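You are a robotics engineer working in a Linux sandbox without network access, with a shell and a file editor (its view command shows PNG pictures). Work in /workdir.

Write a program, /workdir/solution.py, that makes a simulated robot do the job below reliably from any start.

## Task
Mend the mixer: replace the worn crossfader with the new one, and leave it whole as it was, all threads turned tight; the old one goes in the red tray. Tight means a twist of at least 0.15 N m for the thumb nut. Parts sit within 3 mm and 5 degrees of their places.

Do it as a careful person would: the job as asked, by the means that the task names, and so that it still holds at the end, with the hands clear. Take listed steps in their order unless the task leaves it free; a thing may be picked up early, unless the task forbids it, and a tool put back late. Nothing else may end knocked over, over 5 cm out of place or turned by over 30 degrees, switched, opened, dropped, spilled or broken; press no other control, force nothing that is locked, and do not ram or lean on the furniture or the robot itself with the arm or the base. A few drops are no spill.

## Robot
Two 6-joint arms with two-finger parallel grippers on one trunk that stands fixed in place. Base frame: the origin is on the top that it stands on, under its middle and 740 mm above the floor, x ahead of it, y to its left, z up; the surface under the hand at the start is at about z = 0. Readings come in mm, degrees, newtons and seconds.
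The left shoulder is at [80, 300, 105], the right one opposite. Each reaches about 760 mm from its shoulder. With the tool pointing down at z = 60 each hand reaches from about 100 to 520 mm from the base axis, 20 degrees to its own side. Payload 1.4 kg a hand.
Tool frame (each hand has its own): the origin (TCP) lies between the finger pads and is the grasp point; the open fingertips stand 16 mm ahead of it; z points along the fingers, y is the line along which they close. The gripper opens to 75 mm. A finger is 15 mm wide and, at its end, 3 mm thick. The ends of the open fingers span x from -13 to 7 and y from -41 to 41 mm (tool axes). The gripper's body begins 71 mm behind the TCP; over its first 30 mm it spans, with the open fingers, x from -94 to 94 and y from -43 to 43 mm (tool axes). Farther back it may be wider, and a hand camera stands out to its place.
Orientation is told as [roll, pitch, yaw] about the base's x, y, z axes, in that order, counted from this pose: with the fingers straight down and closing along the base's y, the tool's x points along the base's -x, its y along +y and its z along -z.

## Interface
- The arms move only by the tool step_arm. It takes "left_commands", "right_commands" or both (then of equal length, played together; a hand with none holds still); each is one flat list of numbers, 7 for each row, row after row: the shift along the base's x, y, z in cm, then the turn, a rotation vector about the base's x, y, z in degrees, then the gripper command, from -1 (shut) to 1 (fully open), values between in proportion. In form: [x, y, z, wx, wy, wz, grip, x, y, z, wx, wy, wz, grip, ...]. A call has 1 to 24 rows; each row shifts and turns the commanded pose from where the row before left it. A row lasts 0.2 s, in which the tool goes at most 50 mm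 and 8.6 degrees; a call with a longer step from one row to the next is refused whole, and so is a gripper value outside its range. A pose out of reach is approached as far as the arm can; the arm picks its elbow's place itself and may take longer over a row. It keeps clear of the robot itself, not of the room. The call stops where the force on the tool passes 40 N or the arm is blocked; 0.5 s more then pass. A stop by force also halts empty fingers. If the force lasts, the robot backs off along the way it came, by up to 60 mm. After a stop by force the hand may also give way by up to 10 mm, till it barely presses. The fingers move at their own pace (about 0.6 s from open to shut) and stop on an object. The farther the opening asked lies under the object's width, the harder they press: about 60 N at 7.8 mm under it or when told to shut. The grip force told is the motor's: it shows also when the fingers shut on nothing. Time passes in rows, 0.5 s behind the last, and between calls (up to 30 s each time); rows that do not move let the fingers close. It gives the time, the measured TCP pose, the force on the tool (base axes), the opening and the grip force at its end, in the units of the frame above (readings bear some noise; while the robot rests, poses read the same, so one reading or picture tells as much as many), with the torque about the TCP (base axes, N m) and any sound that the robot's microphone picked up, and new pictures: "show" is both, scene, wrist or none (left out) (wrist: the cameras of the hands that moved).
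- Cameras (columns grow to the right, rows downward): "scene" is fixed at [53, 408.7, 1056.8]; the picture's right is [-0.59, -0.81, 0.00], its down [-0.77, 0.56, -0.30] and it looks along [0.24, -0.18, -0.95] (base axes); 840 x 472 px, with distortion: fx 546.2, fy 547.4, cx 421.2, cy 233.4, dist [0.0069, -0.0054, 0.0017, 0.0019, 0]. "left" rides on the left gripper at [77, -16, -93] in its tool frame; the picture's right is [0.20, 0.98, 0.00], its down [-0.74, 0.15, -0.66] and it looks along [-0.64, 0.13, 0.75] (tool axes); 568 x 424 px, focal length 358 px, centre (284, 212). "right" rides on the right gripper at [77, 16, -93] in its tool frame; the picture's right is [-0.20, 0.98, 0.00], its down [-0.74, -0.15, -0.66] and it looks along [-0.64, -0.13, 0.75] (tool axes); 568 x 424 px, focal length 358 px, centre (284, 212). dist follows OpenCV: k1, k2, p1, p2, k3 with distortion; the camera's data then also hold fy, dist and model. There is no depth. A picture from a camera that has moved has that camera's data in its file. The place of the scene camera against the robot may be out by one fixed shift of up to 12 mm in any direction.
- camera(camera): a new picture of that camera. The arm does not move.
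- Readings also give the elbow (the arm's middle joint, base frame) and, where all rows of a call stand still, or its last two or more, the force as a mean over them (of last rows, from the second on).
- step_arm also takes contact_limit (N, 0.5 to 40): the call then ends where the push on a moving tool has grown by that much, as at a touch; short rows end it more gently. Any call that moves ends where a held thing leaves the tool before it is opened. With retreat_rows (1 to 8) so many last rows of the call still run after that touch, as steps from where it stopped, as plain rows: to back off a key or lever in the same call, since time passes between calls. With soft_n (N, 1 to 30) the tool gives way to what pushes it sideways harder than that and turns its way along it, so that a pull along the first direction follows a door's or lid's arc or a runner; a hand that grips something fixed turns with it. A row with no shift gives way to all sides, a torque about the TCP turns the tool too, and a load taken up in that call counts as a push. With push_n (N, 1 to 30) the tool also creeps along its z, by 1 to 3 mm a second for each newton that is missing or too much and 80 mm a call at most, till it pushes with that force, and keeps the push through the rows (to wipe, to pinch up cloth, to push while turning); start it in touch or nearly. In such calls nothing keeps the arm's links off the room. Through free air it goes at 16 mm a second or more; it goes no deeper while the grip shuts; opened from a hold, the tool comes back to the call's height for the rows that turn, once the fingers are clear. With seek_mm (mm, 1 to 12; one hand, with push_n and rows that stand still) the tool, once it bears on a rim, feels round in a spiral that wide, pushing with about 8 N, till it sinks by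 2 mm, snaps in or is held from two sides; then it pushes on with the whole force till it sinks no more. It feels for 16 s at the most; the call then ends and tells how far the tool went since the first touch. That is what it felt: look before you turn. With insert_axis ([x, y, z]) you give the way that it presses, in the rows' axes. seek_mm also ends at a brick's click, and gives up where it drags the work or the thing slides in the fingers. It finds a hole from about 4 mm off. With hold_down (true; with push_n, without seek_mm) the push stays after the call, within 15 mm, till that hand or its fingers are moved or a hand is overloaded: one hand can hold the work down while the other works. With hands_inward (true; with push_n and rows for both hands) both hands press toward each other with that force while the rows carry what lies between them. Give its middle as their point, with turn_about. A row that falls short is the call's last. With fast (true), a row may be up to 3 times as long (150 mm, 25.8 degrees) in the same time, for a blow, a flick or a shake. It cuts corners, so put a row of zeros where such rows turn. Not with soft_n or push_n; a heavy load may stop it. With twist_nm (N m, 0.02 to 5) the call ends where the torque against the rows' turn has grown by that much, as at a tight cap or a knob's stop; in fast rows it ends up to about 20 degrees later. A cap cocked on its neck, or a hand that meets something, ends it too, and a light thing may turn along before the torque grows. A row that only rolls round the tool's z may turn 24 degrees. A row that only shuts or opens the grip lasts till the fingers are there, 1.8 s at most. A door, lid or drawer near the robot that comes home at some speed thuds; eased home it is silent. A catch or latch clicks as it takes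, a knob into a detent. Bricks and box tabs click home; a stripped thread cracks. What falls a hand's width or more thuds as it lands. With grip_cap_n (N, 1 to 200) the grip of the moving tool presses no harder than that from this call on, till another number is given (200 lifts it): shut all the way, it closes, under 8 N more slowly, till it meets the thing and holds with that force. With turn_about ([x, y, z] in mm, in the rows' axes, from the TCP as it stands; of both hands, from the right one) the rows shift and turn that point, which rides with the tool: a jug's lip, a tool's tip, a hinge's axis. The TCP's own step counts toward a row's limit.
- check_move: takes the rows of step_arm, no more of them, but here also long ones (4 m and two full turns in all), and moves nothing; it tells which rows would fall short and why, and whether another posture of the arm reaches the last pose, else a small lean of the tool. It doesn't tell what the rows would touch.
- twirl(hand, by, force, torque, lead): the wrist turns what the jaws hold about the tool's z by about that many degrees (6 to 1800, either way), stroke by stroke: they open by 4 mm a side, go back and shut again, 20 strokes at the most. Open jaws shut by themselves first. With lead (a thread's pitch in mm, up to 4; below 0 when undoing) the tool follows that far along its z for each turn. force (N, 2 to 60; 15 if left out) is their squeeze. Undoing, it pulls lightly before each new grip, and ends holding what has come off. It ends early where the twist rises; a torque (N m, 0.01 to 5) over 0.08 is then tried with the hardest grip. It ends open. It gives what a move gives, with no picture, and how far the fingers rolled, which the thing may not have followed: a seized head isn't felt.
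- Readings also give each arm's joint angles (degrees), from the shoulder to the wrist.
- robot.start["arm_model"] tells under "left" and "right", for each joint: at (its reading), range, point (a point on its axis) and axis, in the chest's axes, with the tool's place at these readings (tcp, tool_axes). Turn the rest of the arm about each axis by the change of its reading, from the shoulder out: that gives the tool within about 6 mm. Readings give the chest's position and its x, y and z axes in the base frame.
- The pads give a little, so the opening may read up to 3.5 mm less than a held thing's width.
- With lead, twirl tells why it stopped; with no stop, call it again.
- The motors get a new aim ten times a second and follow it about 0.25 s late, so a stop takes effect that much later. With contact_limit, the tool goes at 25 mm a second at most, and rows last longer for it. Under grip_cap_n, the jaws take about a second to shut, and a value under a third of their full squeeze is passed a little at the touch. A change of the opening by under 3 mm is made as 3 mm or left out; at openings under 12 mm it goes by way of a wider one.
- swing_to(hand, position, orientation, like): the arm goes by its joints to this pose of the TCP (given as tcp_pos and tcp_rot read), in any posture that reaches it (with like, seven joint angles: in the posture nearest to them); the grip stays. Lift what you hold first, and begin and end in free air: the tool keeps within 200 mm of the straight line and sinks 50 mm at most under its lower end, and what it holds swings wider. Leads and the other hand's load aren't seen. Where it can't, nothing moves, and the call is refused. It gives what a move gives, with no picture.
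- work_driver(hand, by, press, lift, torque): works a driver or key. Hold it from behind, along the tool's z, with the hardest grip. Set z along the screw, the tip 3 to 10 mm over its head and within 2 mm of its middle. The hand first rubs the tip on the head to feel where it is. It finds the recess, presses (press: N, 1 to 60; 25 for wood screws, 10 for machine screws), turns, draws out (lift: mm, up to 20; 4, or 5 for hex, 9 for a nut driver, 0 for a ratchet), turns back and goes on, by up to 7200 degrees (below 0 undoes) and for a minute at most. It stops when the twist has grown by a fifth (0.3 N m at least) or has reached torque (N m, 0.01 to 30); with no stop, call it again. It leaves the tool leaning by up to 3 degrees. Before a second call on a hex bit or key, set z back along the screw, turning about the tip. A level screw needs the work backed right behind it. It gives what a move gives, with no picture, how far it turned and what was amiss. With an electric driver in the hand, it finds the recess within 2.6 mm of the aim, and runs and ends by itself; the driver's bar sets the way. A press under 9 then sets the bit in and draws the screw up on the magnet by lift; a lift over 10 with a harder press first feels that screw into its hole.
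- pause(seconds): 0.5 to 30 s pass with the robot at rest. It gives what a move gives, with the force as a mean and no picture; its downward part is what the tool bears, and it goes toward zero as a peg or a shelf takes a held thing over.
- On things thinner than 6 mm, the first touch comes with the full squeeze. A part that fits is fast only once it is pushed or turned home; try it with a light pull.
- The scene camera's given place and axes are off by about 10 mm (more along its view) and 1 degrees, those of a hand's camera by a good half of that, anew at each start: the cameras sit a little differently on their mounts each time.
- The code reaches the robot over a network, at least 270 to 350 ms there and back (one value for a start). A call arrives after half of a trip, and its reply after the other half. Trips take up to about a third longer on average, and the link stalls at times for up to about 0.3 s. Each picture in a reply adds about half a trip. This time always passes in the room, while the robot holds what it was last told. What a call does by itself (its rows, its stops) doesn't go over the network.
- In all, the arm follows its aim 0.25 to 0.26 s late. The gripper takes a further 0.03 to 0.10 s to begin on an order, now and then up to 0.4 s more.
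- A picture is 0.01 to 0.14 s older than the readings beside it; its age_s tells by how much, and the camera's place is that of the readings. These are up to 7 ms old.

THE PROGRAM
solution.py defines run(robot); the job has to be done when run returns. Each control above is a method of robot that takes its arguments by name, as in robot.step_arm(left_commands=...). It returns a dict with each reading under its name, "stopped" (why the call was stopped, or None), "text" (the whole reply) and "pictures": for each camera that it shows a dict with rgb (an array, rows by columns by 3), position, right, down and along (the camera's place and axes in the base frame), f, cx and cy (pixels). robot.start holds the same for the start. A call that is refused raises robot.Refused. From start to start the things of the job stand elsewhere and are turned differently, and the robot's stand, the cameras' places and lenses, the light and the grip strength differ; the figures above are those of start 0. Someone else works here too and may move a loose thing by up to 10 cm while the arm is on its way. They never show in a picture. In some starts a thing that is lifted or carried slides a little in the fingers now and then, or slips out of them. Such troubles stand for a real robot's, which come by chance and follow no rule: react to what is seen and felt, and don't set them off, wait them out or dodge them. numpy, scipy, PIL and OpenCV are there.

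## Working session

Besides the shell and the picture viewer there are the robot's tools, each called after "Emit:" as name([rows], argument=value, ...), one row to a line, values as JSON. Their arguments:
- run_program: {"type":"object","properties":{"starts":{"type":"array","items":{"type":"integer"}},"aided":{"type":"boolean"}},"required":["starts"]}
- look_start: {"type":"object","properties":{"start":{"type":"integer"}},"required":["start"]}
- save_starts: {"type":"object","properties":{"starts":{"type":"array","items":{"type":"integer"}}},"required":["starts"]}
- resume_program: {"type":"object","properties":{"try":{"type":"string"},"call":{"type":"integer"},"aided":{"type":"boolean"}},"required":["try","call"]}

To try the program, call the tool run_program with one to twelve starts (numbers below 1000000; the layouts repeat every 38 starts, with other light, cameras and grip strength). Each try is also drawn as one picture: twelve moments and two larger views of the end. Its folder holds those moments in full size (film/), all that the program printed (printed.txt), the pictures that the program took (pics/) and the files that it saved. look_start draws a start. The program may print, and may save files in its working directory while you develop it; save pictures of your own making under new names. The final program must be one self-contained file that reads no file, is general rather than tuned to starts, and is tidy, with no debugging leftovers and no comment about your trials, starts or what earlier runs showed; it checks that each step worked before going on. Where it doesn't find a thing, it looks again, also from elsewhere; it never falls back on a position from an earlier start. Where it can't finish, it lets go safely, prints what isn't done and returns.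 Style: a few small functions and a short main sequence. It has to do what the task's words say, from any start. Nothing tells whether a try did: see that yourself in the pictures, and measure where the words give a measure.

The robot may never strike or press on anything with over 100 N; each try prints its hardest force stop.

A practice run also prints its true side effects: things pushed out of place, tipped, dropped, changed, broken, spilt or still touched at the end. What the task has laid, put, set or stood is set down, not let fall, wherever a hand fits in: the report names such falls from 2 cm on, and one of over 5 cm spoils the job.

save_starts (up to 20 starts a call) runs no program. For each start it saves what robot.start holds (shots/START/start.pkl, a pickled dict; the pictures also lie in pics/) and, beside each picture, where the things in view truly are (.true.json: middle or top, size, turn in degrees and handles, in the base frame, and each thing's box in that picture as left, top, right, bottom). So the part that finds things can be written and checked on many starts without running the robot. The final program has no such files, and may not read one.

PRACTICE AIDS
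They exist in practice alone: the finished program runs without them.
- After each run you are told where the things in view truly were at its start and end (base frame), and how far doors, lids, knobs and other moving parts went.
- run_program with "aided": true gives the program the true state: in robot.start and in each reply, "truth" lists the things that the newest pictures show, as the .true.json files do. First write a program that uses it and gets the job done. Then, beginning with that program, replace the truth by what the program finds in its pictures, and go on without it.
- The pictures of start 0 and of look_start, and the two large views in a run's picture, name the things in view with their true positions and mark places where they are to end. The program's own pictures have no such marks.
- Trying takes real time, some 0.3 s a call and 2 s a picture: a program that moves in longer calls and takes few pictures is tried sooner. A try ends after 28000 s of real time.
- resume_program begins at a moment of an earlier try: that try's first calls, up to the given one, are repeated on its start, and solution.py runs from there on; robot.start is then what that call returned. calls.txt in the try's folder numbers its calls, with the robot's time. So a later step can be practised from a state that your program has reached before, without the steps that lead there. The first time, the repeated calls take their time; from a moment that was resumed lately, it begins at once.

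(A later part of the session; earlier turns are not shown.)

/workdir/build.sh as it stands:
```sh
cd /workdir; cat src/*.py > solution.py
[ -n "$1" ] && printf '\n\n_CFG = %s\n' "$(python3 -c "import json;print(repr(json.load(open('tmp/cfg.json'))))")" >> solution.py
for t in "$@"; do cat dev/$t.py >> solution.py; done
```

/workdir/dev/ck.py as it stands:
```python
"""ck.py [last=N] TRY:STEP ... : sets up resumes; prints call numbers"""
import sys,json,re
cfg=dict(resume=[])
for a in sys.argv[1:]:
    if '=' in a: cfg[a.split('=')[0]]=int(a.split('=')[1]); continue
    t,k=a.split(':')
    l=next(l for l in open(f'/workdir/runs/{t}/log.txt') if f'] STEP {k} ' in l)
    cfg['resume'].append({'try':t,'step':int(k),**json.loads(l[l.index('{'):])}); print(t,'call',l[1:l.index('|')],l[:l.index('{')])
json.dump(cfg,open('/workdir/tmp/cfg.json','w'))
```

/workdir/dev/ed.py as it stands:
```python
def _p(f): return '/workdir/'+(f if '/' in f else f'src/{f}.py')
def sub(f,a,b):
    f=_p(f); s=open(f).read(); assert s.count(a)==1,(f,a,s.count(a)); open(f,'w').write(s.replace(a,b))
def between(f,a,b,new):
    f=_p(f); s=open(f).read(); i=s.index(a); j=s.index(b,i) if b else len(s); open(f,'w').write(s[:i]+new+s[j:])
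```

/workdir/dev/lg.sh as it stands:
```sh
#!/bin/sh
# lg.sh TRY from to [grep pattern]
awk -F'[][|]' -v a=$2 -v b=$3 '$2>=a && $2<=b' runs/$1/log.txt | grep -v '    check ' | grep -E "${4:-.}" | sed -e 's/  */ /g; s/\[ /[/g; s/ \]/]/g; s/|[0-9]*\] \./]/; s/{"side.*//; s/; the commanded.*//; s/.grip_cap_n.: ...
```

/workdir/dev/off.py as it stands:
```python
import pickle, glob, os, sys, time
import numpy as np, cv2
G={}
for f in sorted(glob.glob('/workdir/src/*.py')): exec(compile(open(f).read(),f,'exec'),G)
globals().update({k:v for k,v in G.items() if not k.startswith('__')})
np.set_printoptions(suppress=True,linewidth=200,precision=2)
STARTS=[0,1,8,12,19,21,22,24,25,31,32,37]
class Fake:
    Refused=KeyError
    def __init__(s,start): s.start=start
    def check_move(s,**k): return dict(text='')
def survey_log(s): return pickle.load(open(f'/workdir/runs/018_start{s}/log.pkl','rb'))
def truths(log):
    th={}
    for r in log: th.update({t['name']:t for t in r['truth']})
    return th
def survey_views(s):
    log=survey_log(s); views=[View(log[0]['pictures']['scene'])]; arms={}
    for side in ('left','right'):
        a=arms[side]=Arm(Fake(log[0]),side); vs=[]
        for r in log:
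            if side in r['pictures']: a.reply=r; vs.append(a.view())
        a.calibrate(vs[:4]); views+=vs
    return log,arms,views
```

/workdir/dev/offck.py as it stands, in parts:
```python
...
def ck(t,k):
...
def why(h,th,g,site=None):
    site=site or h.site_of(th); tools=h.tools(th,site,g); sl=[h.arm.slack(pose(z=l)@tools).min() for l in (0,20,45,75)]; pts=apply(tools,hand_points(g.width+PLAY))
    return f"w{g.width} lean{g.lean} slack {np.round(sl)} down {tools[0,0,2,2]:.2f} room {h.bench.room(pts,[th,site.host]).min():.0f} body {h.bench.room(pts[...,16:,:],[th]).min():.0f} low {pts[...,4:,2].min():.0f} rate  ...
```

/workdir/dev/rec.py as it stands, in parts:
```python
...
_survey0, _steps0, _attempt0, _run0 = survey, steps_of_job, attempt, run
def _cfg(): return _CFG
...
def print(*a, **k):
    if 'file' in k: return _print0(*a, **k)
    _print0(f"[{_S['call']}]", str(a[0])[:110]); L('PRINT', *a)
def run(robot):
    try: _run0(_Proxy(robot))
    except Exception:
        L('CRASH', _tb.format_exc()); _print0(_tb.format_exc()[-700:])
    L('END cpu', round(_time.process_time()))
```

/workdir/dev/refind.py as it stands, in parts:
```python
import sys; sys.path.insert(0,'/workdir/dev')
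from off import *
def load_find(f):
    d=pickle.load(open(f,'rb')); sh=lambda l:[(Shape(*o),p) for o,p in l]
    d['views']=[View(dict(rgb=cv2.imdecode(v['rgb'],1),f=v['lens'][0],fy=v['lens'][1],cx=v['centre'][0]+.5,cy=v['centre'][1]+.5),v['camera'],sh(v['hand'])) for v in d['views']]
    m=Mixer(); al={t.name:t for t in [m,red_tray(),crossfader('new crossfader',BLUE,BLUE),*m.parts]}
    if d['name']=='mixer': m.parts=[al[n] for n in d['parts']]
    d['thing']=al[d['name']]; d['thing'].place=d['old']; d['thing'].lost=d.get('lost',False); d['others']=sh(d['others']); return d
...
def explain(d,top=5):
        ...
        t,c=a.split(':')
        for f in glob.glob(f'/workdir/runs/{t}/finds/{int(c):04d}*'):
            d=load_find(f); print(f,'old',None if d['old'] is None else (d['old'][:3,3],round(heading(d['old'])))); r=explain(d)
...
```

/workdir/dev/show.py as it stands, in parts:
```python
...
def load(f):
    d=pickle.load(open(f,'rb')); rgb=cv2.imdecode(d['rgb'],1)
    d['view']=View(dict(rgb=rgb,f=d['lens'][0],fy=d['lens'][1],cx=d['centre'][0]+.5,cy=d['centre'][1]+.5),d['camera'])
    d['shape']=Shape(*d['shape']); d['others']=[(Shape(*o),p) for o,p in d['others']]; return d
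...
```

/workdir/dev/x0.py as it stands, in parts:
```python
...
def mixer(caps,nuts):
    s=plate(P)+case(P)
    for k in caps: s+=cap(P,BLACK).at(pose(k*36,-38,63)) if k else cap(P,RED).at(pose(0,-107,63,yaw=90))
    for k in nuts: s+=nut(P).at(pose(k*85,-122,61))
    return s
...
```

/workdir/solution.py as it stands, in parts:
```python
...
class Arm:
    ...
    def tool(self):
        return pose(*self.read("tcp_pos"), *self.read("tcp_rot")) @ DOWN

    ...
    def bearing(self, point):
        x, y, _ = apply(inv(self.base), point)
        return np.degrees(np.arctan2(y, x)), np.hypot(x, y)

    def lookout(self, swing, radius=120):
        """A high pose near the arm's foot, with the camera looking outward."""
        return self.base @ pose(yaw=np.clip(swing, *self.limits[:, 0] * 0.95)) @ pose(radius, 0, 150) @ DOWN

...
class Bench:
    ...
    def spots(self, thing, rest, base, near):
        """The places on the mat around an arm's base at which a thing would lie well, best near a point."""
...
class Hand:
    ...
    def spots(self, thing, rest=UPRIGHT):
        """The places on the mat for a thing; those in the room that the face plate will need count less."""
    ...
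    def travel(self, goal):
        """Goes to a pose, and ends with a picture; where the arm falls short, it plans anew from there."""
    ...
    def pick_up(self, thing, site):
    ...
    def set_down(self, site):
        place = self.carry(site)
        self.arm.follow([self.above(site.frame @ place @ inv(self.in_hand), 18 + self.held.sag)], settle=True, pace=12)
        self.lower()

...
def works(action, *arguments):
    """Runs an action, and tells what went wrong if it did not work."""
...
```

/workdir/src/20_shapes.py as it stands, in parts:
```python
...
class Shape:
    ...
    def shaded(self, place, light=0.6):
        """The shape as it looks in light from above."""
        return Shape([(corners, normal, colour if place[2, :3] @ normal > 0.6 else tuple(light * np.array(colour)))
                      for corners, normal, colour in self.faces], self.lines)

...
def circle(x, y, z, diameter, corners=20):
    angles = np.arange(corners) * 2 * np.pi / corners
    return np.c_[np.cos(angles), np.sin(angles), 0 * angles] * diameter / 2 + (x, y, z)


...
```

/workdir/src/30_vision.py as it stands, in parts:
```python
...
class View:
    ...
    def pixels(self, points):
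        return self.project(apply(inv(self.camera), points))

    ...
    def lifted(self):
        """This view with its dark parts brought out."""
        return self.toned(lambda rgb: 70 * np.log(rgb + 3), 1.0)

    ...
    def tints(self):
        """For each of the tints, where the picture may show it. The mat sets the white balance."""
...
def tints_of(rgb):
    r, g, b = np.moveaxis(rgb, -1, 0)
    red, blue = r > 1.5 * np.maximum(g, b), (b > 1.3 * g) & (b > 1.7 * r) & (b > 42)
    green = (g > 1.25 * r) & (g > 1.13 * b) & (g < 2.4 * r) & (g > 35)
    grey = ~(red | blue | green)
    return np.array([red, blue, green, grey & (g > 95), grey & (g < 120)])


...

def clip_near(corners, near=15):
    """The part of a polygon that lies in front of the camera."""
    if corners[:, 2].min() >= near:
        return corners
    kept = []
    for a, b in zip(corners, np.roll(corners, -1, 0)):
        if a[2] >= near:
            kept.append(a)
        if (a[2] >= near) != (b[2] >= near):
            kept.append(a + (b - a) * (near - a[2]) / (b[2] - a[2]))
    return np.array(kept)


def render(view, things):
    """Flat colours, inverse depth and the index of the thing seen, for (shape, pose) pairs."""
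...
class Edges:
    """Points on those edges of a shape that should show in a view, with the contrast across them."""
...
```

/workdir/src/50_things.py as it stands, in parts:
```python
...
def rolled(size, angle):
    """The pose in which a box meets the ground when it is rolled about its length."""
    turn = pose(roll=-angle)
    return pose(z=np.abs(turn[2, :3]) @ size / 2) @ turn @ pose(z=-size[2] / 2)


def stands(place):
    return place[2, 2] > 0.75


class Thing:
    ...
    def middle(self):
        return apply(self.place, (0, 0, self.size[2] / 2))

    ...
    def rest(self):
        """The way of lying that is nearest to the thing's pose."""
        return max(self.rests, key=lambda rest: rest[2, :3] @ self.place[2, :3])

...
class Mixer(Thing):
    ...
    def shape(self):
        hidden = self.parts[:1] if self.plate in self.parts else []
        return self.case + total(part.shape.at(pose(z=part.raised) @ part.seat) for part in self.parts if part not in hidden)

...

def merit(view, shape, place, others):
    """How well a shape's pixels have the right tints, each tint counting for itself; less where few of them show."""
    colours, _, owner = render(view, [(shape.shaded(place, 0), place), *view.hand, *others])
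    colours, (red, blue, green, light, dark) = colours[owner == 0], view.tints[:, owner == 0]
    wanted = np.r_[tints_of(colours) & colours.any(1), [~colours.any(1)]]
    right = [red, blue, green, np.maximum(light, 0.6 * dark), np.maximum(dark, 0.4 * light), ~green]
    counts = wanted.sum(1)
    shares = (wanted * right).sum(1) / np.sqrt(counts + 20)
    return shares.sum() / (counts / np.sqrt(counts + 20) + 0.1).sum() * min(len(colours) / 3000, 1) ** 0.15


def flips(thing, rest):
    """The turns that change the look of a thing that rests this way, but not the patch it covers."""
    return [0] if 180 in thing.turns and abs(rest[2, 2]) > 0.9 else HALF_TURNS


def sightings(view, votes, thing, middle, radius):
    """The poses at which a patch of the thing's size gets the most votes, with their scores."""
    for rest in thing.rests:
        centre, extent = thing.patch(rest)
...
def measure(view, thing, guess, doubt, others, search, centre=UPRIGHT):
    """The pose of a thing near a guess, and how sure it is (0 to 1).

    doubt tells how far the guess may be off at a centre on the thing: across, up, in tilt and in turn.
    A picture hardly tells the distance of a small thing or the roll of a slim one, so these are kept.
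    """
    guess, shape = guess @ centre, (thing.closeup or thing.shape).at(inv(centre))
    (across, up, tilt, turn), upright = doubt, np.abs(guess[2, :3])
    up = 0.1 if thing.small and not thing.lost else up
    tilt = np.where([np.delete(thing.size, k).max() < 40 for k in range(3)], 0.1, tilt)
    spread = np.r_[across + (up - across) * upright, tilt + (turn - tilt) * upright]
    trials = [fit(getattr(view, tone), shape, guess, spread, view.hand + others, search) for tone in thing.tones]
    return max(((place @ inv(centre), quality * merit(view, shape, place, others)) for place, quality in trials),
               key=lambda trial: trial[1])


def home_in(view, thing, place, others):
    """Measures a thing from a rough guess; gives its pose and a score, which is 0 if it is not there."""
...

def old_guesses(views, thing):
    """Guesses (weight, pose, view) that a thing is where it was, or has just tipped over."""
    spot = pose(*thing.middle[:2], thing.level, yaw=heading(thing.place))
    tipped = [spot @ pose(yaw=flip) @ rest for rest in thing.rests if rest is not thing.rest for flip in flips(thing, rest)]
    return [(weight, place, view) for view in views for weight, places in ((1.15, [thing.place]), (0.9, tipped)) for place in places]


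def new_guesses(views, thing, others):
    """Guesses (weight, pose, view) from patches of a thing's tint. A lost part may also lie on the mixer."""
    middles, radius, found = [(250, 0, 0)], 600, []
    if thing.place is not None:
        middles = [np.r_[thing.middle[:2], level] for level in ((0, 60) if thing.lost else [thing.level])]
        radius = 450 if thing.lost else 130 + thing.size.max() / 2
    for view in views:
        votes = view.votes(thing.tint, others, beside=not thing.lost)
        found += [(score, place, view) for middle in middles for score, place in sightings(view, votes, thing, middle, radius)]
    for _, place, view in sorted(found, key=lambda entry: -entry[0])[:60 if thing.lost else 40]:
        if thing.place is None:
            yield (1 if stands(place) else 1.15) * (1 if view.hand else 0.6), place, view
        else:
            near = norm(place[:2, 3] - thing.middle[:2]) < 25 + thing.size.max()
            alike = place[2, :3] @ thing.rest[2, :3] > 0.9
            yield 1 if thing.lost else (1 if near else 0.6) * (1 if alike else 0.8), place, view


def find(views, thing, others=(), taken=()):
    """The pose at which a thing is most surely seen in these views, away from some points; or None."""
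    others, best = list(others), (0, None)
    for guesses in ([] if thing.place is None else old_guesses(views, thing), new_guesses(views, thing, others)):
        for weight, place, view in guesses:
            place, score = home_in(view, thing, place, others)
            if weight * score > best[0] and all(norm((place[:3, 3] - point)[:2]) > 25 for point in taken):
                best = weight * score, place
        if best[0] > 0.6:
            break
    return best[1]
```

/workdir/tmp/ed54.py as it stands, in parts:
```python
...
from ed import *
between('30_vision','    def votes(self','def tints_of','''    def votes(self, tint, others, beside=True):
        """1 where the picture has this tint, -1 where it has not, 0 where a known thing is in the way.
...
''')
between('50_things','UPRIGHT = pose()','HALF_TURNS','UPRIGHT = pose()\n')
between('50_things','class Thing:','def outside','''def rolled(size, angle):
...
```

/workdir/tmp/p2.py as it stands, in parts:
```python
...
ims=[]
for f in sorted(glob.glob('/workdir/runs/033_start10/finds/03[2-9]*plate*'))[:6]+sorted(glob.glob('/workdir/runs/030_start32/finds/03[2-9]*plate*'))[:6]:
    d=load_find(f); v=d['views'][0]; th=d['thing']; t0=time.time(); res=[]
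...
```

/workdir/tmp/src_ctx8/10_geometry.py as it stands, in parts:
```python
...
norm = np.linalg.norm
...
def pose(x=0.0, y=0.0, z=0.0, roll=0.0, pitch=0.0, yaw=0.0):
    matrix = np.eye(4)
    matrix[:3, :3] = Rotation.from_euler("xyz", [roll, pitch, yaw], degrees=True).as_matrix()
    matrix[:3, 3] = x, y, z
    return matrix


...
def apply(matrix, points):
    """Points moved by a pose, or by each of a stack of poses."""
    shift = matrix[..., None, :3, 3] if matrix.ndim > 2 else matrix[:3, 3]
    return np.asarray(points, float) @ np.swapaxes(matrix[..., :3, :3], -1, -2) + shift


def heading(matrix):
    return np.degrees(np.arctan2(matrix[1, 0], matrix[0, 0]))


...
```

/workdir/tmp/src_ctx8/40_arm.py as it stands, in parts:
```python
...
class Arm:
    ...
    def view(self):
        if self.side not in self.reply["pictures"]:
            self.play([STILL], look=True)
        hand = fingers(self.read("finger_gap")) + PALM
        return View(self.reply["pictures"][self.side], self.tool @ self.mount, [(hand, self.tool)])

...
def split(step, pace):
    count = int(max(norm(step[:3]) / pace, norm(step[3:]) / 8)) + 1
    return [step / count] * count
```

View /workdir/tmp/o.png

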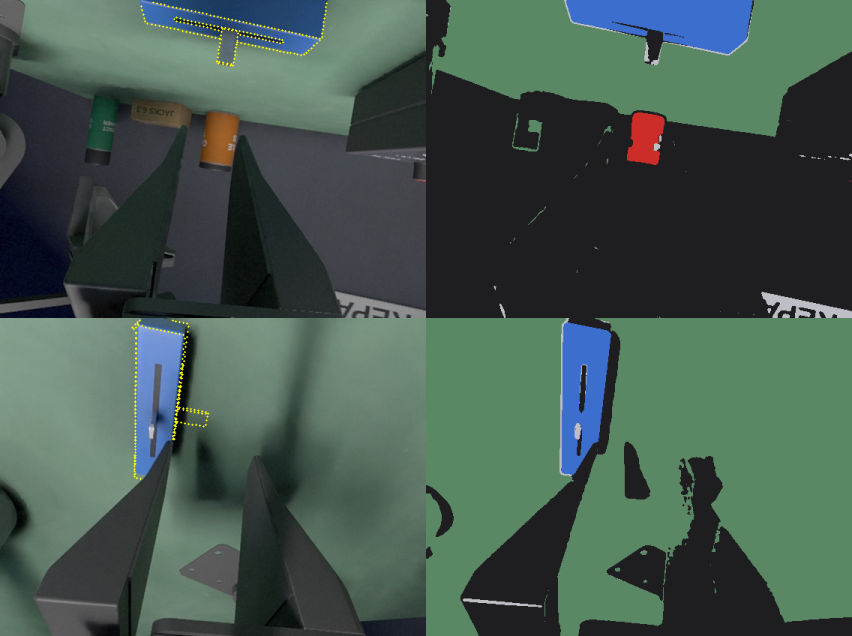

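```bash
cd /workdir; cat > tmp/n3.py <<'E'
import sys; sys.path.insert(0,'/workdir/dev')
from refind import *
from collections import defaultdict
cv2.setNumThreads(1)
R=defaultdict(list)
for f in sorted(glob.glob('/workdir/runs/033_*/finds/*')):
    if not any(k in f for k in sys.argv[1].split(',')): continue
    d=load_find(f); th=d['thing']; o=d['result']
    if d['old'] is None or o is None: continue
    tr=min((t for t in d['truth'] if 'centre' in t and t['name'].split()[-1]==th.name.split()[-1]),key=lambda t:norm(np.array(t['centre'][:2])-o[:2,3]))
    up=tr['centre'][2]>15 if 'fader' in th.name else True
    th.place=o; res=[(*home_in(v,th,p,d['others']),) for w,p,v in old_guesses(d['views'],th)]
    good=max([s for p,s in res if stands(p)==up]); bad=max([(s,round(p[2,2],1)) for p,s in res if stands(p)!=up])
    R[th.name.replace('left ','').replace('right ','')+(' up' if up else ' lying')].append((round(bad[0]/(good+1e-6),2),bad[1],f.split('/')[3][9:]+':'+f.split('/')[-1][1:4]))
for k,v in R.items(): print(k,len(v),'median',np.median([x[0] for x in v]),' '.join(f'{a}({b:.1f}){c}' for a,b,c in sorted(v)[::-1][:7]))
E
export OMP_NUM_THREADS=1; (python3 tmp/n3.py cap,worn > tmp/r1.txt 2>&1 &) ; python3 tmp/n3.py nut,new > tmp/r2.txt 2>&1; sleep 10; cat tmp/r1.txt tmp/r2.txt
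```

```text
cap up 40 median 0.78 1.05(-1.0)15:576 1.03(-1.0)15:098 1.02(-1.0)7:078 1.01(-0.0)4:639 0.99(-1.0)4:129 0.94(-1.0)16:079 0.92(-1.0)16:550
red cap up 22 median 0.86 0.92(-1.0)7:128 0.92(-1.0)3:155 0.92(-1.0)10:181 0.91(-1.0)9:143 0.9(-1.0)15:147 0.87(-1.0)9:666 0.87(-1.0)21:708
worn crossfader up 10 median 0.0 0.88(-0.0)3:330 0.68(0.0)11:324 0.64(-0.0)5:328 0.58(-0.0)9:340 0.0(-0.0)7:294 0.0(-0.0)4:337 0.0(0.0)21:341
new crossfader lying 33 median 0.51 0.79(1.0)21:050 0.79(1.0)10:042 0.7(1.0)10:072 0.69(1.0)21:025 0.66(1.0)21:043 0.66(1.0)15:053 0.66(1.0)15:028
new crossfader up 25 median 0.83 1.18(-0.0)10:092 1.06(-0.0)21:068 0.92(0.0)5:342 0.9(0.0)5:074 0.9(-0.0)11:067 0.89(-0.0)10:099 0.88(0.0)7:051
nut up 40 median 0.635 0.92(-1.0)7:248 0.85(-1.0)21:535 0.79(-1.0)15:403 0.78(0.0)15:207 0.77(-1.0)16:465 0.75(-1.0)21:290 0.74(-1.0)14:479
```

```bash
cd /workdir; cat > tmp/ed55.py <<'E'
import sys; sys.path.insert(0,'/workdir/dev')
from ed import *
between('50_things','def merit(','def flips','''def merit(view, shape, place, others, blank):
    """How well a shape's pixels have the right tints, each tint counting for itself; less where few of them show.

    Where its faces are blank, lines on them that the shape does not explain count against it.
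    """
    colours, _, owner = render(view, [(shape.shaded(place, 0), place), *view.hand, *others])
    flat = (owner == 0) & colours.any(-1) & (relief(colours[..., 1] + 300 * owner.astype(np.float32), 7) == 0)
    unexplained = blank * (relief(view.lifted.rgb[..., 1], 3)[flat] > 22).sum() / (flat.sum() + 50)
    colours, (red, blue, green, light, dark) = colours[owner == 0], view.tints[:, owner == 0]
    wanted = np.r_[tints_of(colours) & colours.any(1), [~colours.any(1)]]
    right = [red, blue, green, np.maximum(light, 0.6 * dark), np.maximum(dark, 0.4 * light), ~green]
    counts = wanted.sum(1)
    shares = (wanted * right).sum(1) / np.sqrt(counts + 20)
    share = shares.sum() / (counts / np.sqrt(counts + 20) + 0.1).sum()
    return share * min(len(colours) / 3000, 1) ** 0.15 * max(1 - 2 * unexplained, 0.6)


''')
sub('50_things','merit(view, shape, place, others))','merit(view, shape, place, others, len(thing.rests) > 1))')
sub('30_vision','def clip_near','''def relief(image, width):
    """The span of an image's values around each pixel."""
    return cv2.morphologyEx(image, cv2.MORPH_GRADIENT, np.ones((width, width)))


def clip_near''')
E
python3 tmp/ed55.py; sed -i 's/f.split(.\/.)\[-1\]\[1:4\]))$/f.split("\/")[-1][1:4],good))/; s/for a,b,c in sorted/for a,b,c,_ in sorted/; s/np.median(\[x\[0\] for x in v\]),/np.median([x[0] for x in v]),"good",np.percentile([x[3] for x in v],[0,10,50]),/' tmp/n3.py; export OMP_NUM_THREADS=1; (python3 tmp/n3.py cap,worn > tmp/r1.txt 2>&1 &) ; python3 tmp/n3.py nut,new > tmp/r2.txt 2>&1; sleep 10; cat tmp/r1.txt tmp/r2.txt
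```

```text
cap up 40 median 0.0 good [0.3  0.38 0.46] 1.05(-1.0)15:576 1.03(-1.0)15:098 1.02(-1.0)7:078 1.01(-0.0)4:639 0.95(-1.0)4:129 0.69(-1.0)5:102 0.59(-1.0)9:626
red cap up 22 median 0.52 good [0.33 0.41 0.66] 0.92(-1.0)7:128 0.56(-1.0)9:143 0.56(-1.0)3:155 0.56(-1.0)14:147 0.54(-1.0)15:147 0.54(-1.0)14:651 0.53(-1.0)9:666
worn crossfader up 10 median 0.0 good [0.38 0.5  0.66] 0.88(-0.0)3:330 0.51(0.0)11:324 0.44(-0.0)5:328 0.0(-0.0)9:340 0.0(-0.0)7:294 0.0(-0.0)4:337 0.0(0.0)21:341
new crossfader lying 33 median 0.51 good [0.4  0.63 0.77] 0.79(1.0)21:050 0.79(1.0)10:042 0.7(1.0)21:025 0.7(1.0)10:072 0.66(1.0)21:043 0.66(1.0)15:028 0.63(1.0)15:053
new crossfader up 25 median 0.58 good [0.43 0.59 0.71] 0.73(-0.0)4:359 0.73(-0.0)10:099 0.71(-0.0)10:092 0.67(-0.0)16:315 0.66(-0.0)14:329 0.65(0.0)5:342 0.65(-0.0)4:353
nut up 40 median 0.0 good [0.   0.36 0.51] 0.92(-1.0)7:248 0.84(-1.0)21:535 0.73(-1.0)21:290 0.71(-1.0)11:489 0.69(-1.0)14:479 0.68(-1.0)15:490 0.68(-1.0)11:207
```

```bash
cd /workdir; cat > dev/fcrop.py <<'E'
"""fcrop.py TRY:call... : crops round the re-found thing -> tmp/o.png"""
import sys; sys.path.insert(0,'/workdir/dev')
from refind import *
ims=[]
for a in sys.argv[1:]:
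    t,c=a.split(':'); t=t if '_' in t else '033_start'+t
    d=load_find(glob.glob(f'/workdir/runs/{t}/finds/{int(c):04d}*')[0]); r=explain(d,0); v=d['views'][-1]; th=d['thing']
    p=r if r is not None else d['old']; u=v.pixels(apply(p,(0,0,8))).round().astype(int).clip(0,v.size-1); R=45
    im=np.clip(255*(v.rgb/255)**.5,0,255).astype(np.uint8); big=cv2.resize(im,None,fx=2,fy=2,interpolation=cv2.INTER_CUBIC); ov=big.copy()
    if r is not None:
        for w in v.pixels(apply(r,Edges(v.lifted,th.closeup or th.shape,r,v.hand,30).points)): cv2.circle(ov,tuple((w*2+.5).round().astype(int).tolist()),1,(255,255,0),-1)
    cut=lambda im:cv2.copyMakeBorder(im,2*R,2*R,2*R,2*R,0)[u[1]*2:u[1]*2+4*R,u[0]*2:u[0]*2+4*R]
    im=np.vstack([cut(big),cut(ov)]); cv2.putText(im,a[-12:]+('' if r is None else f" up{r[2,2]:.1f} {max(d['trials'])[0]:.2f}"),(2,12),0,.4,(255,0,255),1); ims.append(im)
n=min(len(ims),7); ims+=[ims[0]*0]*(-len(ims)%n)
cv2.imwrite('/workdir/tmp/o.png',np.vstack([np.hstack(ims[i:i+n]) for i in range(0,len(ims),n)])[...,::-1])
E
python3 dev/fcrop.py 15:576 15:98 7:78 4:639 7:128 7:248 21:535
```

```text
(no output)
```

View /workdir/tmp/o.png

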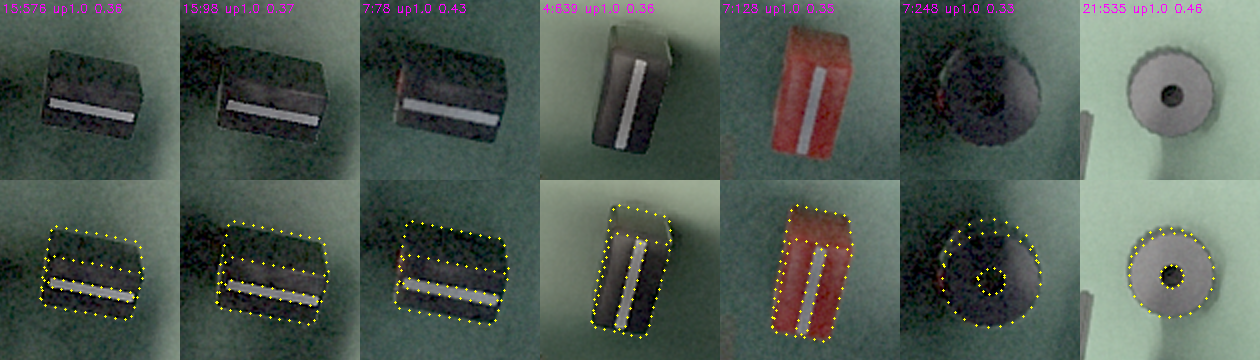

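```bash
cd /workdir; cat > tmp/ed56.py <<'E'
import sys; sys.path.insert(0,'/workdir/dev')
from ed import *
between('50_things','def merit(','def flips','''def merit(view, shape, place, others):
    """How well a shape's pixels have the right tints, each tint counting for itself; less where few of them show."""
    colours, _, owner = render(view, [(shape.shaded(place, 0), place), *view.hand, *others])
    colours, (red, blue, green, light, dark) = colours[owner == 0], view.tints[:, owner == 0]
    wanted = np.r_[tints_of(colours) & colours.any(1), [~colours.any(1)]]
    right = [red, blue, green, np.maximum(light, 0.6 * dark), np.maximum(dark, 0.4 * light), ~green]
    counts = wanted.sum(1)
    shares = (wanted * right).sum(1) / np.sqrt(counts + 20)
    return shares.sum() / (counts / np.sqrt(counts + 20) + 0.1).sum() * min(len(colours) / 3000, 1) ** 0.15


def blankness(view, thing, place):
    """1 where the faces that a pose turns up are blank in the picture, less where a stripe, slot or hole shows in them."""
    colours, _, owner = render(view, [((thing.closeup or thing.shape).shaded(place, 0), place), *view.hand])
    flat = (owner == 0) & colours.any(-1) & (relief(colours[..., 1] + 300.0 * owner, 7) == 0)
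    return max(1 - 2 * (relief(view.lifted.rgb.mean(-1), 3)[flat] > 25).sum() / (flat.sum() + 50), 0.5)


''')
sub('50_things','merit(view, shape, place, others, len(thing.rests) > 1))','merit(view, shape, place, others))')
between('50_things','def old_guesses',None,'''def old_guesses(views, thing):
    """Poses, each with a view, for a thing that is where it was or has just tipped over."""
    spot = pose(*thing.middle[:2], thing.level, yaw=heading(thing.place))
    tipped = [spot @ pose(yaw=flip) @ rest for rest in thing.rests for flip in flips(thing, rest) if flip or rest is not thing.rest]
    return [(place, view) for view in views for place in [thing.place, *tipped]]


def new_guesses(views, thing, others):
    """Poses, each with a view, from patches of a thing's tint. A lost part may also lie on the mixer."""
    middles, radius, found = [(250, 0, 0)], 600, []
    if thing.place is not None:
        middles = [np.r_[thing.middle[:2], level] for level in ((0, 60) if thing.lost else [thing.level])]
        radius = 450 if thing.lost else 130 + thing.size.max() / 2
    for view in views:
        votes = view.votes(thing.tint, others, beside=not thing.lost)
        found += [(score, place, view) for middle in middles for score, place in sightings(view, votes, thing, middle, radius)]
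    yield from (entry[1:] for entry in sorted(found, key=lambda entry: -entry[0])[:60 if thing.lost else 40])


def likelihood(view, thing, place):
    """How much a pose counts: less in the scene camera, far from where the thing was, or lying another way."""
    weight = (1 if view.hand else 0.6) * (blankness(view, thing, place) if len(thing.rests) > 1 else 1)
    if thing.place is None or thing.lost:
        return weight
    near = norm((place - thing.place)[:2, 3]) < 25 + thing.size.max()
    return weight * (1 if near else 0.6) * (1 if place[2, :3] @ thing.rest[2, :3] > 0.9 else 0.85)


def find(views, thing, others=(), taken=()):
    """The pose at which a thing is most surely seen in these views, away from some points; or None."""
    others, best = list(others), (0, None)
    for guesses in ([] if thing.place is None else old_guesses(views, thing), new_guesses(views, thing, others)):
        for guess, view in guesses:
            place, score = home_in(view, thing, guess, others)
            if score > best[0] and all(norm((place[:3, 3] - point)[:2]) > 25 for point in taken):
                best = max(best, (score * likelihood(view, thing, place), place), key=lambda trial: trial[0])
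        if best[0] > (0.42 if thing.small else 0.55):
            break
    return best[1]
''')
sub('tmp/n3.py',"res=[(*home_in(v,th,p,d['others']),) for w,p,v in old_guesses(d['views'],th)]","res=[(*home_in(v,th,p,d['others']),) for p,v in old_guesses(d['views'],th)]; res=[(p,s*blankness(d['views'][0],th,p)) for p,s in res]")
E
python3 tmp/ed56.py; export OMP_NUM_THREADS=1; (python3 tmp/n3.py cap,worn > tmp/r1.txt 2>&1 &) ; python3 tmp/n3.py nut,new > tmp/r2.txt 2>&1; sleep 10; cat tmp/r1.txt tmp/r2.txt
```

```text
cap up 40 median 0.4 good [0.31 0.39 0.47] 0.95(-1.0)15:098 0.79(-1.0)15:576 0.7(-0.0)4:639 0.68(-1.0)4:129 0.66(-1.0)7:078 0.5(-1.0)5:102 0.47(-1.0)5:573
red cap up 22 median 0.43 good [0.46 0.51 0.67] 0.52(-1.0)7:128 0.5(-1.0)11:145 0.5(-1.0)10:181 0.48(-1.0)14:732 0.46(-1.0)9:143 0.46(-1.0)3:155 0.45(-1.0)15:147
worn crossfader up 10 median 0.0 good [0.39 0.49 0.67] 0.68(-0.0)3:330 0.53(0.0)11:324 0.5(-0.0)5:328 0.46(-0.0)9:340 0.0(-0.0)7:294 0.0(-0.0)4:337 0.0(0.0)21:341
new crossfader lying 33 median 0.51 good [0.4  0.63 0.77] 0.79(1.0)21:050 0.79(1.0)10:042 0.7(1.0)21:025 0.7(1.0)10:072 0.66(1.0)21:043 0.66(1.0)15:028 0.63(1.0)15:053
new crossfader up 25 median 0.59 good [0.45 0.59 0.71] 0.77(-0.0)4:359 0.76(-0.0)10:099 0.69(0.0)5:342 0.69(-0.0)4:353 0.69(-0.0)16:315 0.69(-0.0)14:329 0.68(-0.0)11:332
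nut up 40 median 0.57 good [0.29 0.36 0.52] 1.16(-1.0)7:248 0.84(-1.0)21:535 0.79(-1.0)15:403 0.73(-1.0)21:290 0.7(-1.0)11:489 0.69(-1.0)14:479 0.68(0.0)15:207
```

```bash
cd /workdir; python3 - <<'E'
import sys; sys.path.insert(0,'dev')
from ed import *
sub('50_things','(1 if place[2, :3] @ thing.rest[2, :3] > 0.9 else 0.85)','np.interp(place[2, :3] @ thing.rest[2, :3], (-1, 0, 1), (0.6, 0.85, 1))')
E
cat > dev/tip.py <<'E'

def attempt(h, step, *a):
    arm = h.arm; m = h.mixer; _S['k'] = 20
    def tr(part):
        t = min((t for t in _S['truth'].values() if 'centre' in t), key=lambda t: 0)
        c = [t for t in _S['now'] if 'centre' in t and t['name'].split()[-1] == part.name.split()[-1]]
        return min(((t['centre'], t['yaw']) for t in c), key=lambda t: norm(np.array(t[0][:2]) - part.middle[:2]), default=None)
    for k, rolls in _cfg()['tips']:
        part = (m.nuts + m.caps)[k]
        for roll in rolls:
            def tip(h, part):
                site = h.spots(part, rolled(part.size, roll))
                h.pick_up(part, site); h.set_down(site)
            ok = _attempt0(h, tip, part)
            print(part.name + f' tipped {roll} {ok} up {part.place[2, 2]:.2f} {tr(part)}')
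        h.travel(arm.lookout(arm.bearing(part.middle)[0] + 12, 220))
        part.place, part.lost = pose(*arm.tool[:3, 3]), True
        ok = works(h.locate, part)
        print(part.name + f' found {ok} {part.middle.round()} up {part.place[2, 2]:.2f} {tr(part)}')
        ok = _attempt0(h, stand_up, part)
        print(part.name + f' stood {ok} up {part.place[2, 2]:.2f} {tr(part)}')
    raise KeyError
E
python3 dev/ck.py 033_start5:6 033_start16:6 033_start9:6 033_start15:6 >/dev/null
python3 - <<'E'
import json
c=json.load(open('/workdir/tmp/cfg.json')); c['tips']=[[4,[72]],[2,[72,162]],[0,[72,162]],[1,[46]]]
json.dump(c,open('/workdir/tmp/cfg.json','w'))
E
sed -i "s/_print0(_tb.format_exc()\[-700:\])/_print0(_tb.format_exc()[-330:])/" dev/rec.py; sh build.sh rec tip; python3 -m pyflakes solution.py 2>/dev/null | head
```

```text
(no output)
```

Emit:
resume_program(try="033_start5", call=273, aided=true)

```text
start 5: the program ran to its end; ended at 1515 s after 284 calls; force stops 0; side effects: none; picture: runs/036_start5/film.png
truly, at the start (base frame, mm): scratch mixer middle [310.0, 202.0, 38.0], turned -144.0 degrees; face plate middle [265.0, 263.0, 69.0], turned -144.0 degrees; new crossfader middle [150.0, 78.0, 10.0], turned -45.0 degrees; thumb nut middle [306.0, 351.0, 69.0], turned -144.0 degrees; black fader cap middle [316.0, 254.0, 72.0], turned -144.0 degrees; thumb nut middle [169.0, 251.0, 69.0], turned -144.0 degrees; black fader cap middle [258.0, 212.0, 72.0], turned -144.0 degrees; red fader cap middle [246.0, 289.0, 72.0], turned -144.0 degrees; worn crossfader middle [246.0, 289.0, 54.0], turned -144.0 degrees; scrap tray top [549.0, 308.0, 4.0], turned -140.0 degrees; cable tie tub middle [460.0, -346.0, 56.0], turned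 -135.0 degrees; jack packet middle [368.0, -424.0, 20.0], turned -128.0 degrees; red tray middle [549.0, 308.0, 13.0], turned -140.0 degrees; contact cleaner tin middle [283.0, -509.0, 70.0], turned -135.0 degrees; leaflet middle [835.0, 298.0, 133.0], turned -125.0 degrees
truly, at the end (base frame, mm): scratch mixer middle [310.0, 202.0, 38.0], turned -144.0 degrees; face plate middle [265.0, 263.0, 69.0], turned -144.0 degrees; new crossfader middle [170.0, -34.0, 19.0], turned 0.0 degrees; thumb nut middle [226.0, 33.0, 8.0], turned -170.0 degrees; black fader cap middle [213.0, 381.0, 7.0], turned -42.0 degrees; thumb nut middle [93.0, 14.0, 8.0], turned 56.0 degrees; black fader cap middle [265.0, -68.0, 9.0], turned -77.0 degrees; red fader cap middle [360.0, -95.0, 9.0], turned -53.0 degrees; worn crossfader middle [246.0, 288.0, 54.0], turned -144.0 degrees; scrap tray top [549.0, 308.0, 4.0], turned -140.0 degrees; contact cleaner tin middle [283.0, -509.0, 70.0], turned -135.0 degrees; jack packet middle [368.0, -424.0, 20.0], turned -128.0 degrees; cable tie tub middle [460.0, -346.0, 56.0], turned -135.0 degrees
.0, -31.0, 9.0], -60.0)
[295] Trouble: there is no way to move the red cap.
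[417] Trouble: there is no way to move the red cap.
[419] Trouble: there is no way to move the red cap.
[421] Trouble: there is no way to move the red cap.
[423] Trouble: there is no way to move the red cap.
[425] red cap stood False up 1.00 ([360.0, -95.0, 9.0], -53.0)
[455] left cap tipped 72 True up 0.00 ([213.0, 381.0, 7.0], -42.0)
[455] Trouble: there is no way to move the left cap.
[457] Trouble: there is no way to move the left cap.
[459] Trouble: there is no way to move the left cap.
[461] Trouble: there is no way to move the left cap.
[463] Trouble: there is no way to move the left cap.
[465] left cap tipped 162 False up 0.00 ([213.0, 381.0, 7.0], -42.0)
[469] left cap found True [211. 400.   4.] up 0.00 ([213.0, 381.0, 7.0], -42.0)
[476] Trouble: there is no way to move the left cap.
[484] Trouble: there is no way to move the left cap.
[486] Trouble: there is no way to move the left cap.
[488] Trouble: there is no way to move the left cap.
[490] Trouble: there is no way to move the left cap.
[492] left cap stood False up -1.00 ([213.0, 381.0, 7.0], -42.0)
[492] Trouble: there is no way to move the left nut.
[494] Trouble: there is no way to move the left nut.
[496] Trouble: there is no way to move the left nut.
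[498] Trouble: there is no way to move the left nut.
[500] Trouble: there is no way to move the left nut.
[502] left nut tipped 72 False up 1.00 ([226.0, 33.0, 8.0], -170.0)
[502] Trouble: there is no way to move the left nut.
[504] Trouble: there is no way to move the left nut.
[506] Trouble: there is no way to move the left nut.
[508] Trouble: there is no way to move the left nut.
[510] Trouble: there is no way to move the left nut.
[512] left nut tipped 162 False up 1.00 ([226.0, 33.0, 8.0], -170.0)
[517] left nut found True [225.  29.  23.] up 1.00 ([226.0, 33.0, 8.0], -170.0)
[519] left nut stood True up 1.00 ([226.0, 33.0, 8.0], -170.0)
[552] right nut tipped 46 True up 1.00 ([93.0, 14.0, 8.0], 56.0)
[555] right nut found True [89. -2. 17.] up 1.00 ([93.0, 14.0, 8.0], 56.0)
[557] right nut stood True up 1.00 ([93.0, 14.0, 8.0], 56.0)
k (most recent call last):
  File "solution.py", line 1838, in run
    try: _run0(_Proxy(robot))
         ~~~~~^^^^^^^^^^^^^^^
  File "solution.py", line 1719, in run
    while steps and attempt(hand, *steps[0]):
                    ~~~~~~~^^^^^^^^^^^^^^^^^
  File "solution.py", line 1863, in attempt
    raise KeyError
KeyError
```

```bash
cd /workdir; W=160 sh dev/lg.sh 036_start5 273 495 'plan\|locate\|PRINT\|find\|check' | grep -av "^.\{0,14\}find .*[0-9])$" | awk '{k=$2 $3 $4 $5} k!=p{print} {p=k}' | head -70
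```

```text
(no output)
```

```bash
cd /workdir; cat dev/lg.sh; W=150 sh dev/lg.sh 036_start5 273 495 'plan|locate|PRINT|check' | awk '{k=$2 $3 $4 $5} k!=p{print} {p=k}' | head -60
```

```text
#!/bin/sh
# lg.sh TRY from to [grep pattern]
awk -F'[][|]' -v a=$2 -v b=$3 '$2>=a && $2<=b' runs/$1/log.txt | grep -v '    check ' | grep -E "${4:-.}" | sed -e 's/  */ /g; s/\[ /[/g; s/ \]/]/g; s/|[0-9]*\] \./]/; s/{"side.*//; s/; the commanded.*//; s/.grip_cap_n.: /cap/' | cut -c1-${W:-190}
[273|0] PRINT Trouble: there is no way to move the red cap.
[283|945] PRINT red cap tipped 72 False up 1.00 ([343.0, -31.0, 9.0], -60.0)
[288|964] locate red cap at [371. -57.4 8.] up [-0. -1. -0.] hd 127 truth [([343.0, -31.0, 9.0], -60.0)]
[288|964] PRINT red cap found True [364. -63. 8.] up -0.00 ([343.0, -31.0, 9.0], -60.0)
[292|964] plan red cap w23.4 lean36 to [102. 22. 2.2] roll -97->-99
[295|994] locate red cap at [359.6 -106.5 6.2] up [0. -0. 1.] hd 37 truth [([360.0, -95.0, 9.0], -53.0)]
[295|994] PRINT Trouble: there is no way to move the red cap.
[425|1108] PRINT red cap stood False up 1.00 ([360.0, -95.0, 9.0], -53.0)
[427|1108] plan left cap w23.4 lean30 to [195.7 372.6 6.7] roll 6->-12
[430|1123] locate left cap at [267.5 447.5 -0.7] up [-0. -0. 1.] hd -61 truth [([262.0, 431.0, 9.0], -60.0)]
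[442|1145] plan left cap w23.4 lean30 to [195.7 372.6 6.7] roll 8->-12
[455|1170] locate left cap at [197.6 381.8 8.5] up [0. -1. 0.] hd -42 truth [([213.0, 381.0, 7.0], -42.0)]
[455|1170] PRINT left cap tipped 72 True up 0.00 ([213.0, 381.0, 7.0], -42.0)
[455|1170] PRINT Trouble: there is no way to move the left cap.
[465|1199] PRINT left cap tipped 162 False up 0.00 ([213.0, 381.0, 7.0], -42.0)
[469|1215] locate left cap at [205.5 393.4 4.] up [-0. -1. 0.] hd -41 truth [([213.0, 381.0, 7.0], -42.0)]
[469|1215] PRINT left cap found True [211. 400. 4.] up 0.00 ([213.0, 381.0, 7.0], -42.0)
[473|1215] plan left cap w23.4 lean36 to [282. 558. 2.2] roll -7->-98
[476|1240] locate left cap at [210.9 396.6 3.9] up [0. -1. 0.] hd 138 truth [([213.0, 381.0, 7.0], -42.0)]
[476|1240] PRINT Trouble: there is no way to move the left cap.
[482|1244] plan left cap w23.4 lean18 to [327.8 -55.5 7.] roll -10->-71
[484|1263] locate left cap at [206.6 391. 20.6] up [-0. -0. -1.] hd 138 truth [([213.0, 381.0, 7.0], -42.0)]
[484|1263] PRINT Trouble: there is no way to move the left cap.
[492|1302] PRINT left cap stood False up -1.00 ([213.0, 381.0, 7.0], -42.0)
[492|1302] PRINT Trouble: there is no way to move the left nut.
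```

```bash
cd /workdir; cat dev/offck.py; python3 dev/fcrop.py 036_start5:288 036_start5:455 036_start5:469 036_start5:476 036_start5:484 036_start5:517 036_start5:555; W=150 sh dev/lg.sh 036_start5 273 290 | tail -12
```

```text
"""offline checkpoint loader: hand, helper, tray, fader = ck(TRY, step)"""
import sys; sys.path.insert(0,'/workdir/dev')
from off import *
def ck(t,k):
    d=pickle.load(open(f'/workdir/runs/{t}/ck{k:02d}.pkl','rb')); robot=Fake(pickle.load(open('/workdir/shots/0/start.pkl','rb')))
    arms=[Arm(robot,s) for s in (d['side'],'left' if d['side']=='right' else 'right')]
    mixer,tray,fader=Mixer(),red_tray(),crossfader("new crossfader",BLUE,BLUE); al=[mixer,tray,fader,mixer.fader,mixer.plate,*mixer.nuts,*mixer.caps]
    for th,p,r in zip(al,d['places'],d['raised']): th.place,th.raised=p,r
    things=[al[i] for i in d['loose']]; mixer.parts=[al[i] for i in d['parts']]; hands=[]
    for a,b,h in zip(arms,arms[::-1],d['hands']):
        a.mount=h['mount']; bench=Bench.__new__(Bench); bench.things,bench.fixtures=things,robot_parts(a,b); xx,yy=np.meshgrid(*[np.arange(360)*5]*2); bench.cells=np.dstack([xx-600,yy-900,0*xx]); bench.mat,bench.open=h['mat'].astype(np.float32),h['open'].astype(np.float32)
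        hands.append(Hand(a,bench,mixer))
    return hands[0],hands[1],tray,fader
def why(h,th,g,site=None):
    site=site or h.site_of(th); tools=h.tools(th,site,g); sl=[h.arm.slack(pose(z=l)@tools).min() for l in (0,20,45,75)]; pts=apply(tools,hand_points(g.width+PLAY))
    return f"w{g.width} lean{g.lean} slack {np.round(sl)} down {tools[0,0,2,2]:.2f} room {h.bench.room(pts,[th,site.host]).min():.0f} body {h.bench.room(pts[...,16:,:],[th]).min():.0f} low {pts[...,4:,2].min():.0f} rate {h.rate(th,site,g)[0]:.0f}"
[281] l 2 d [0. 0. 0.] [0. 0. 0.] -> [419. -2.9 89.3] [0.7 10.1 -134.7] gap 41.8 F [0. 0.9 0.] Tz 0.02 PIC 
[281|939] PRINT Trouble: there is no way to move the red cap.
[282] l 1 d [0. 0. 0.] [-0.1 0. 0.] -> [418.9 -3.1 89.2] [0.7 10.1 -134.8] gap 41.8 F [-1.2 1.4 0.2] Tz -0.02 
[283] l 2 d [0. 0. 0.] [0. 0. 0.] -> [418.9 -3. 89.2] [0.7 10.1 -134.8] gap 41.8 F [-0.6 0.7 0.6] Tz 0.0 PIC 
[283|945] PRINT red cap tipped 72 False up 1.00 ([343.0, -31.0, 9.0], -60.0)
[285] l 24 d [-188.2 166.6 61.8] [-14.7 5.4 95.5] -> [228.1 163.4 149.] [0.3 1.3 -38.6] gap 41.8 F [0. 0.6 -0.7] Tz 0.01 
[286] l 9 d [1.3 -1.3 -0.9] [-1.4 -0.2 -0.4] -> [230.4 162.6 148.] [-0.5 0.4 -38.9] gap 41.8 F [0.2 0.3 0.2] Tz 0.01 PIC 
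[286|954] find red cap LOST 1 None
[288] l 21 d [-77. 62.2 2.] [0.1 -0.6 -0.1] -> [153.3 224.7 150.3] [0. -0.2 -39.] gap 74.8 F [-0.5 -0.1 0.4] Tz -0.01 PIC 
[288|964] find red cap LOST 1 (array([371. , -57.4, 8.]), 127, np.float64(-0.0))
[288|964] locate red cap at [371. -57.4 8.] up [-0. -1. -0.] hd 127 truth [([343.0, -31.0, 9.0], -60.0)]
[288|964] PRINT red cap found True [364. -63. 8.] up -0.00 ([343.0, -31.0, 9.0], -60.0)
```

View /workdir/tmp/o.png

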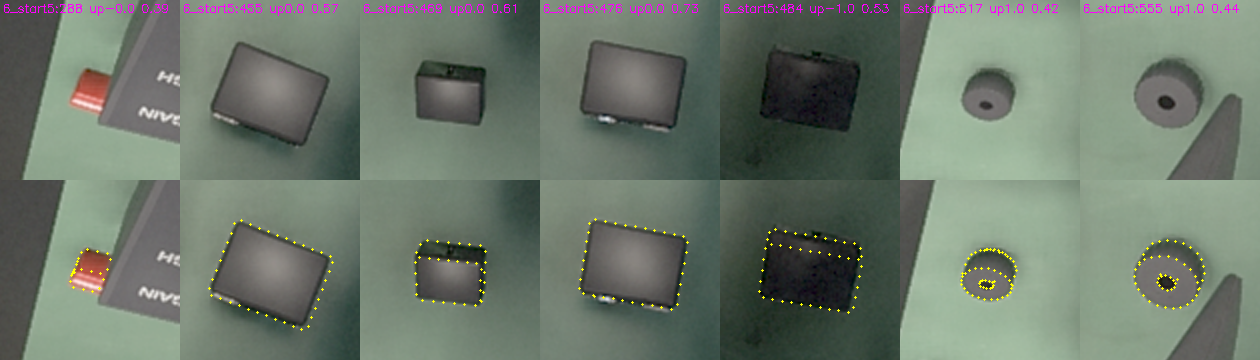

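```bash
cd /workdir; python3 - <<'E'
import sys; sys.path.insert(0,'dev')
from ed import *
sub('dev/offck.py','    return hands[0],hands[1],tray,fader','    hands[0].helper,hands[1].helper=hands[::-1]\n    for th,l in zip(al,d.get("lost",[])): th.lost=l\n    return hands[0],hands[1],tray,fader')
from offck import *
h,he,tray,f=ck('033_start5',6); c=h.mixer.caps[2]; c.place=pose(359.6,-106.5,6.2,yaw=37)
for g in c.grips:
    if g.width>20 and g.lean>=20: print(why(h,c,g))
print(h.arm.bearing(c.middle), he.best(c,h.spots(c))is not None)
E
grep -a "check" runs/036_start5/log.txt | sed -n '5,6p' | cut -c1-220
```

```text
w23.4 lean20 slack [-61. -61. -61. -61.] down -0.94 room 4 body 4 low 16 rate -inf
w23.4 lean20 slack [-61. -61. -61. -61.] down -0.94 room 61 body 77 low 22 rate -inf
w23.4 lean30 slack [-61. -61. -61. -61.] down -0.87 room -4 body -4 low 11 rate -inf
w23.4 lean30 slack [-62. -62. -62. -62.] down -0.87 room 66 body 99 low 19 rate -inf
w23.4 lean20 slack [-20. -22. -24. -27.] down -0.94 room 72 body 77 low 16 rate -inf
w23.4 lean20 slack [38. 34. 28. 21.] down -0.94 room 4 body 4 low 22 rate -inf
w23.4 lean30 slack [-27. -29. -31. -33.] down -0.87 room 73 body 99 low 11 rate -inf
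w23.4 lean30 slack [58. 54. 49. 42.] down -0.87 room -6 body -6 low 19 rate -inf
(np.float64(-53.627188991120974), np.float64(504.8590001178547)) True
[302|1000]    check right hand would fall short: row 6, 7, 8, 9, 10, 11, 12, 13, 14, 15, 16 (row 6: the arm would meet the other arm; short by 23.0 mm and 3.0 degrees; no
[303|1000]    check right hand would fall short: row 6, 7, 8, 9, 10, 11, 12, 13, 14, 15, 16, 17 (row 6: the arm would meet the other arm; short by 7.0 mm and 1.0 degrees;
```

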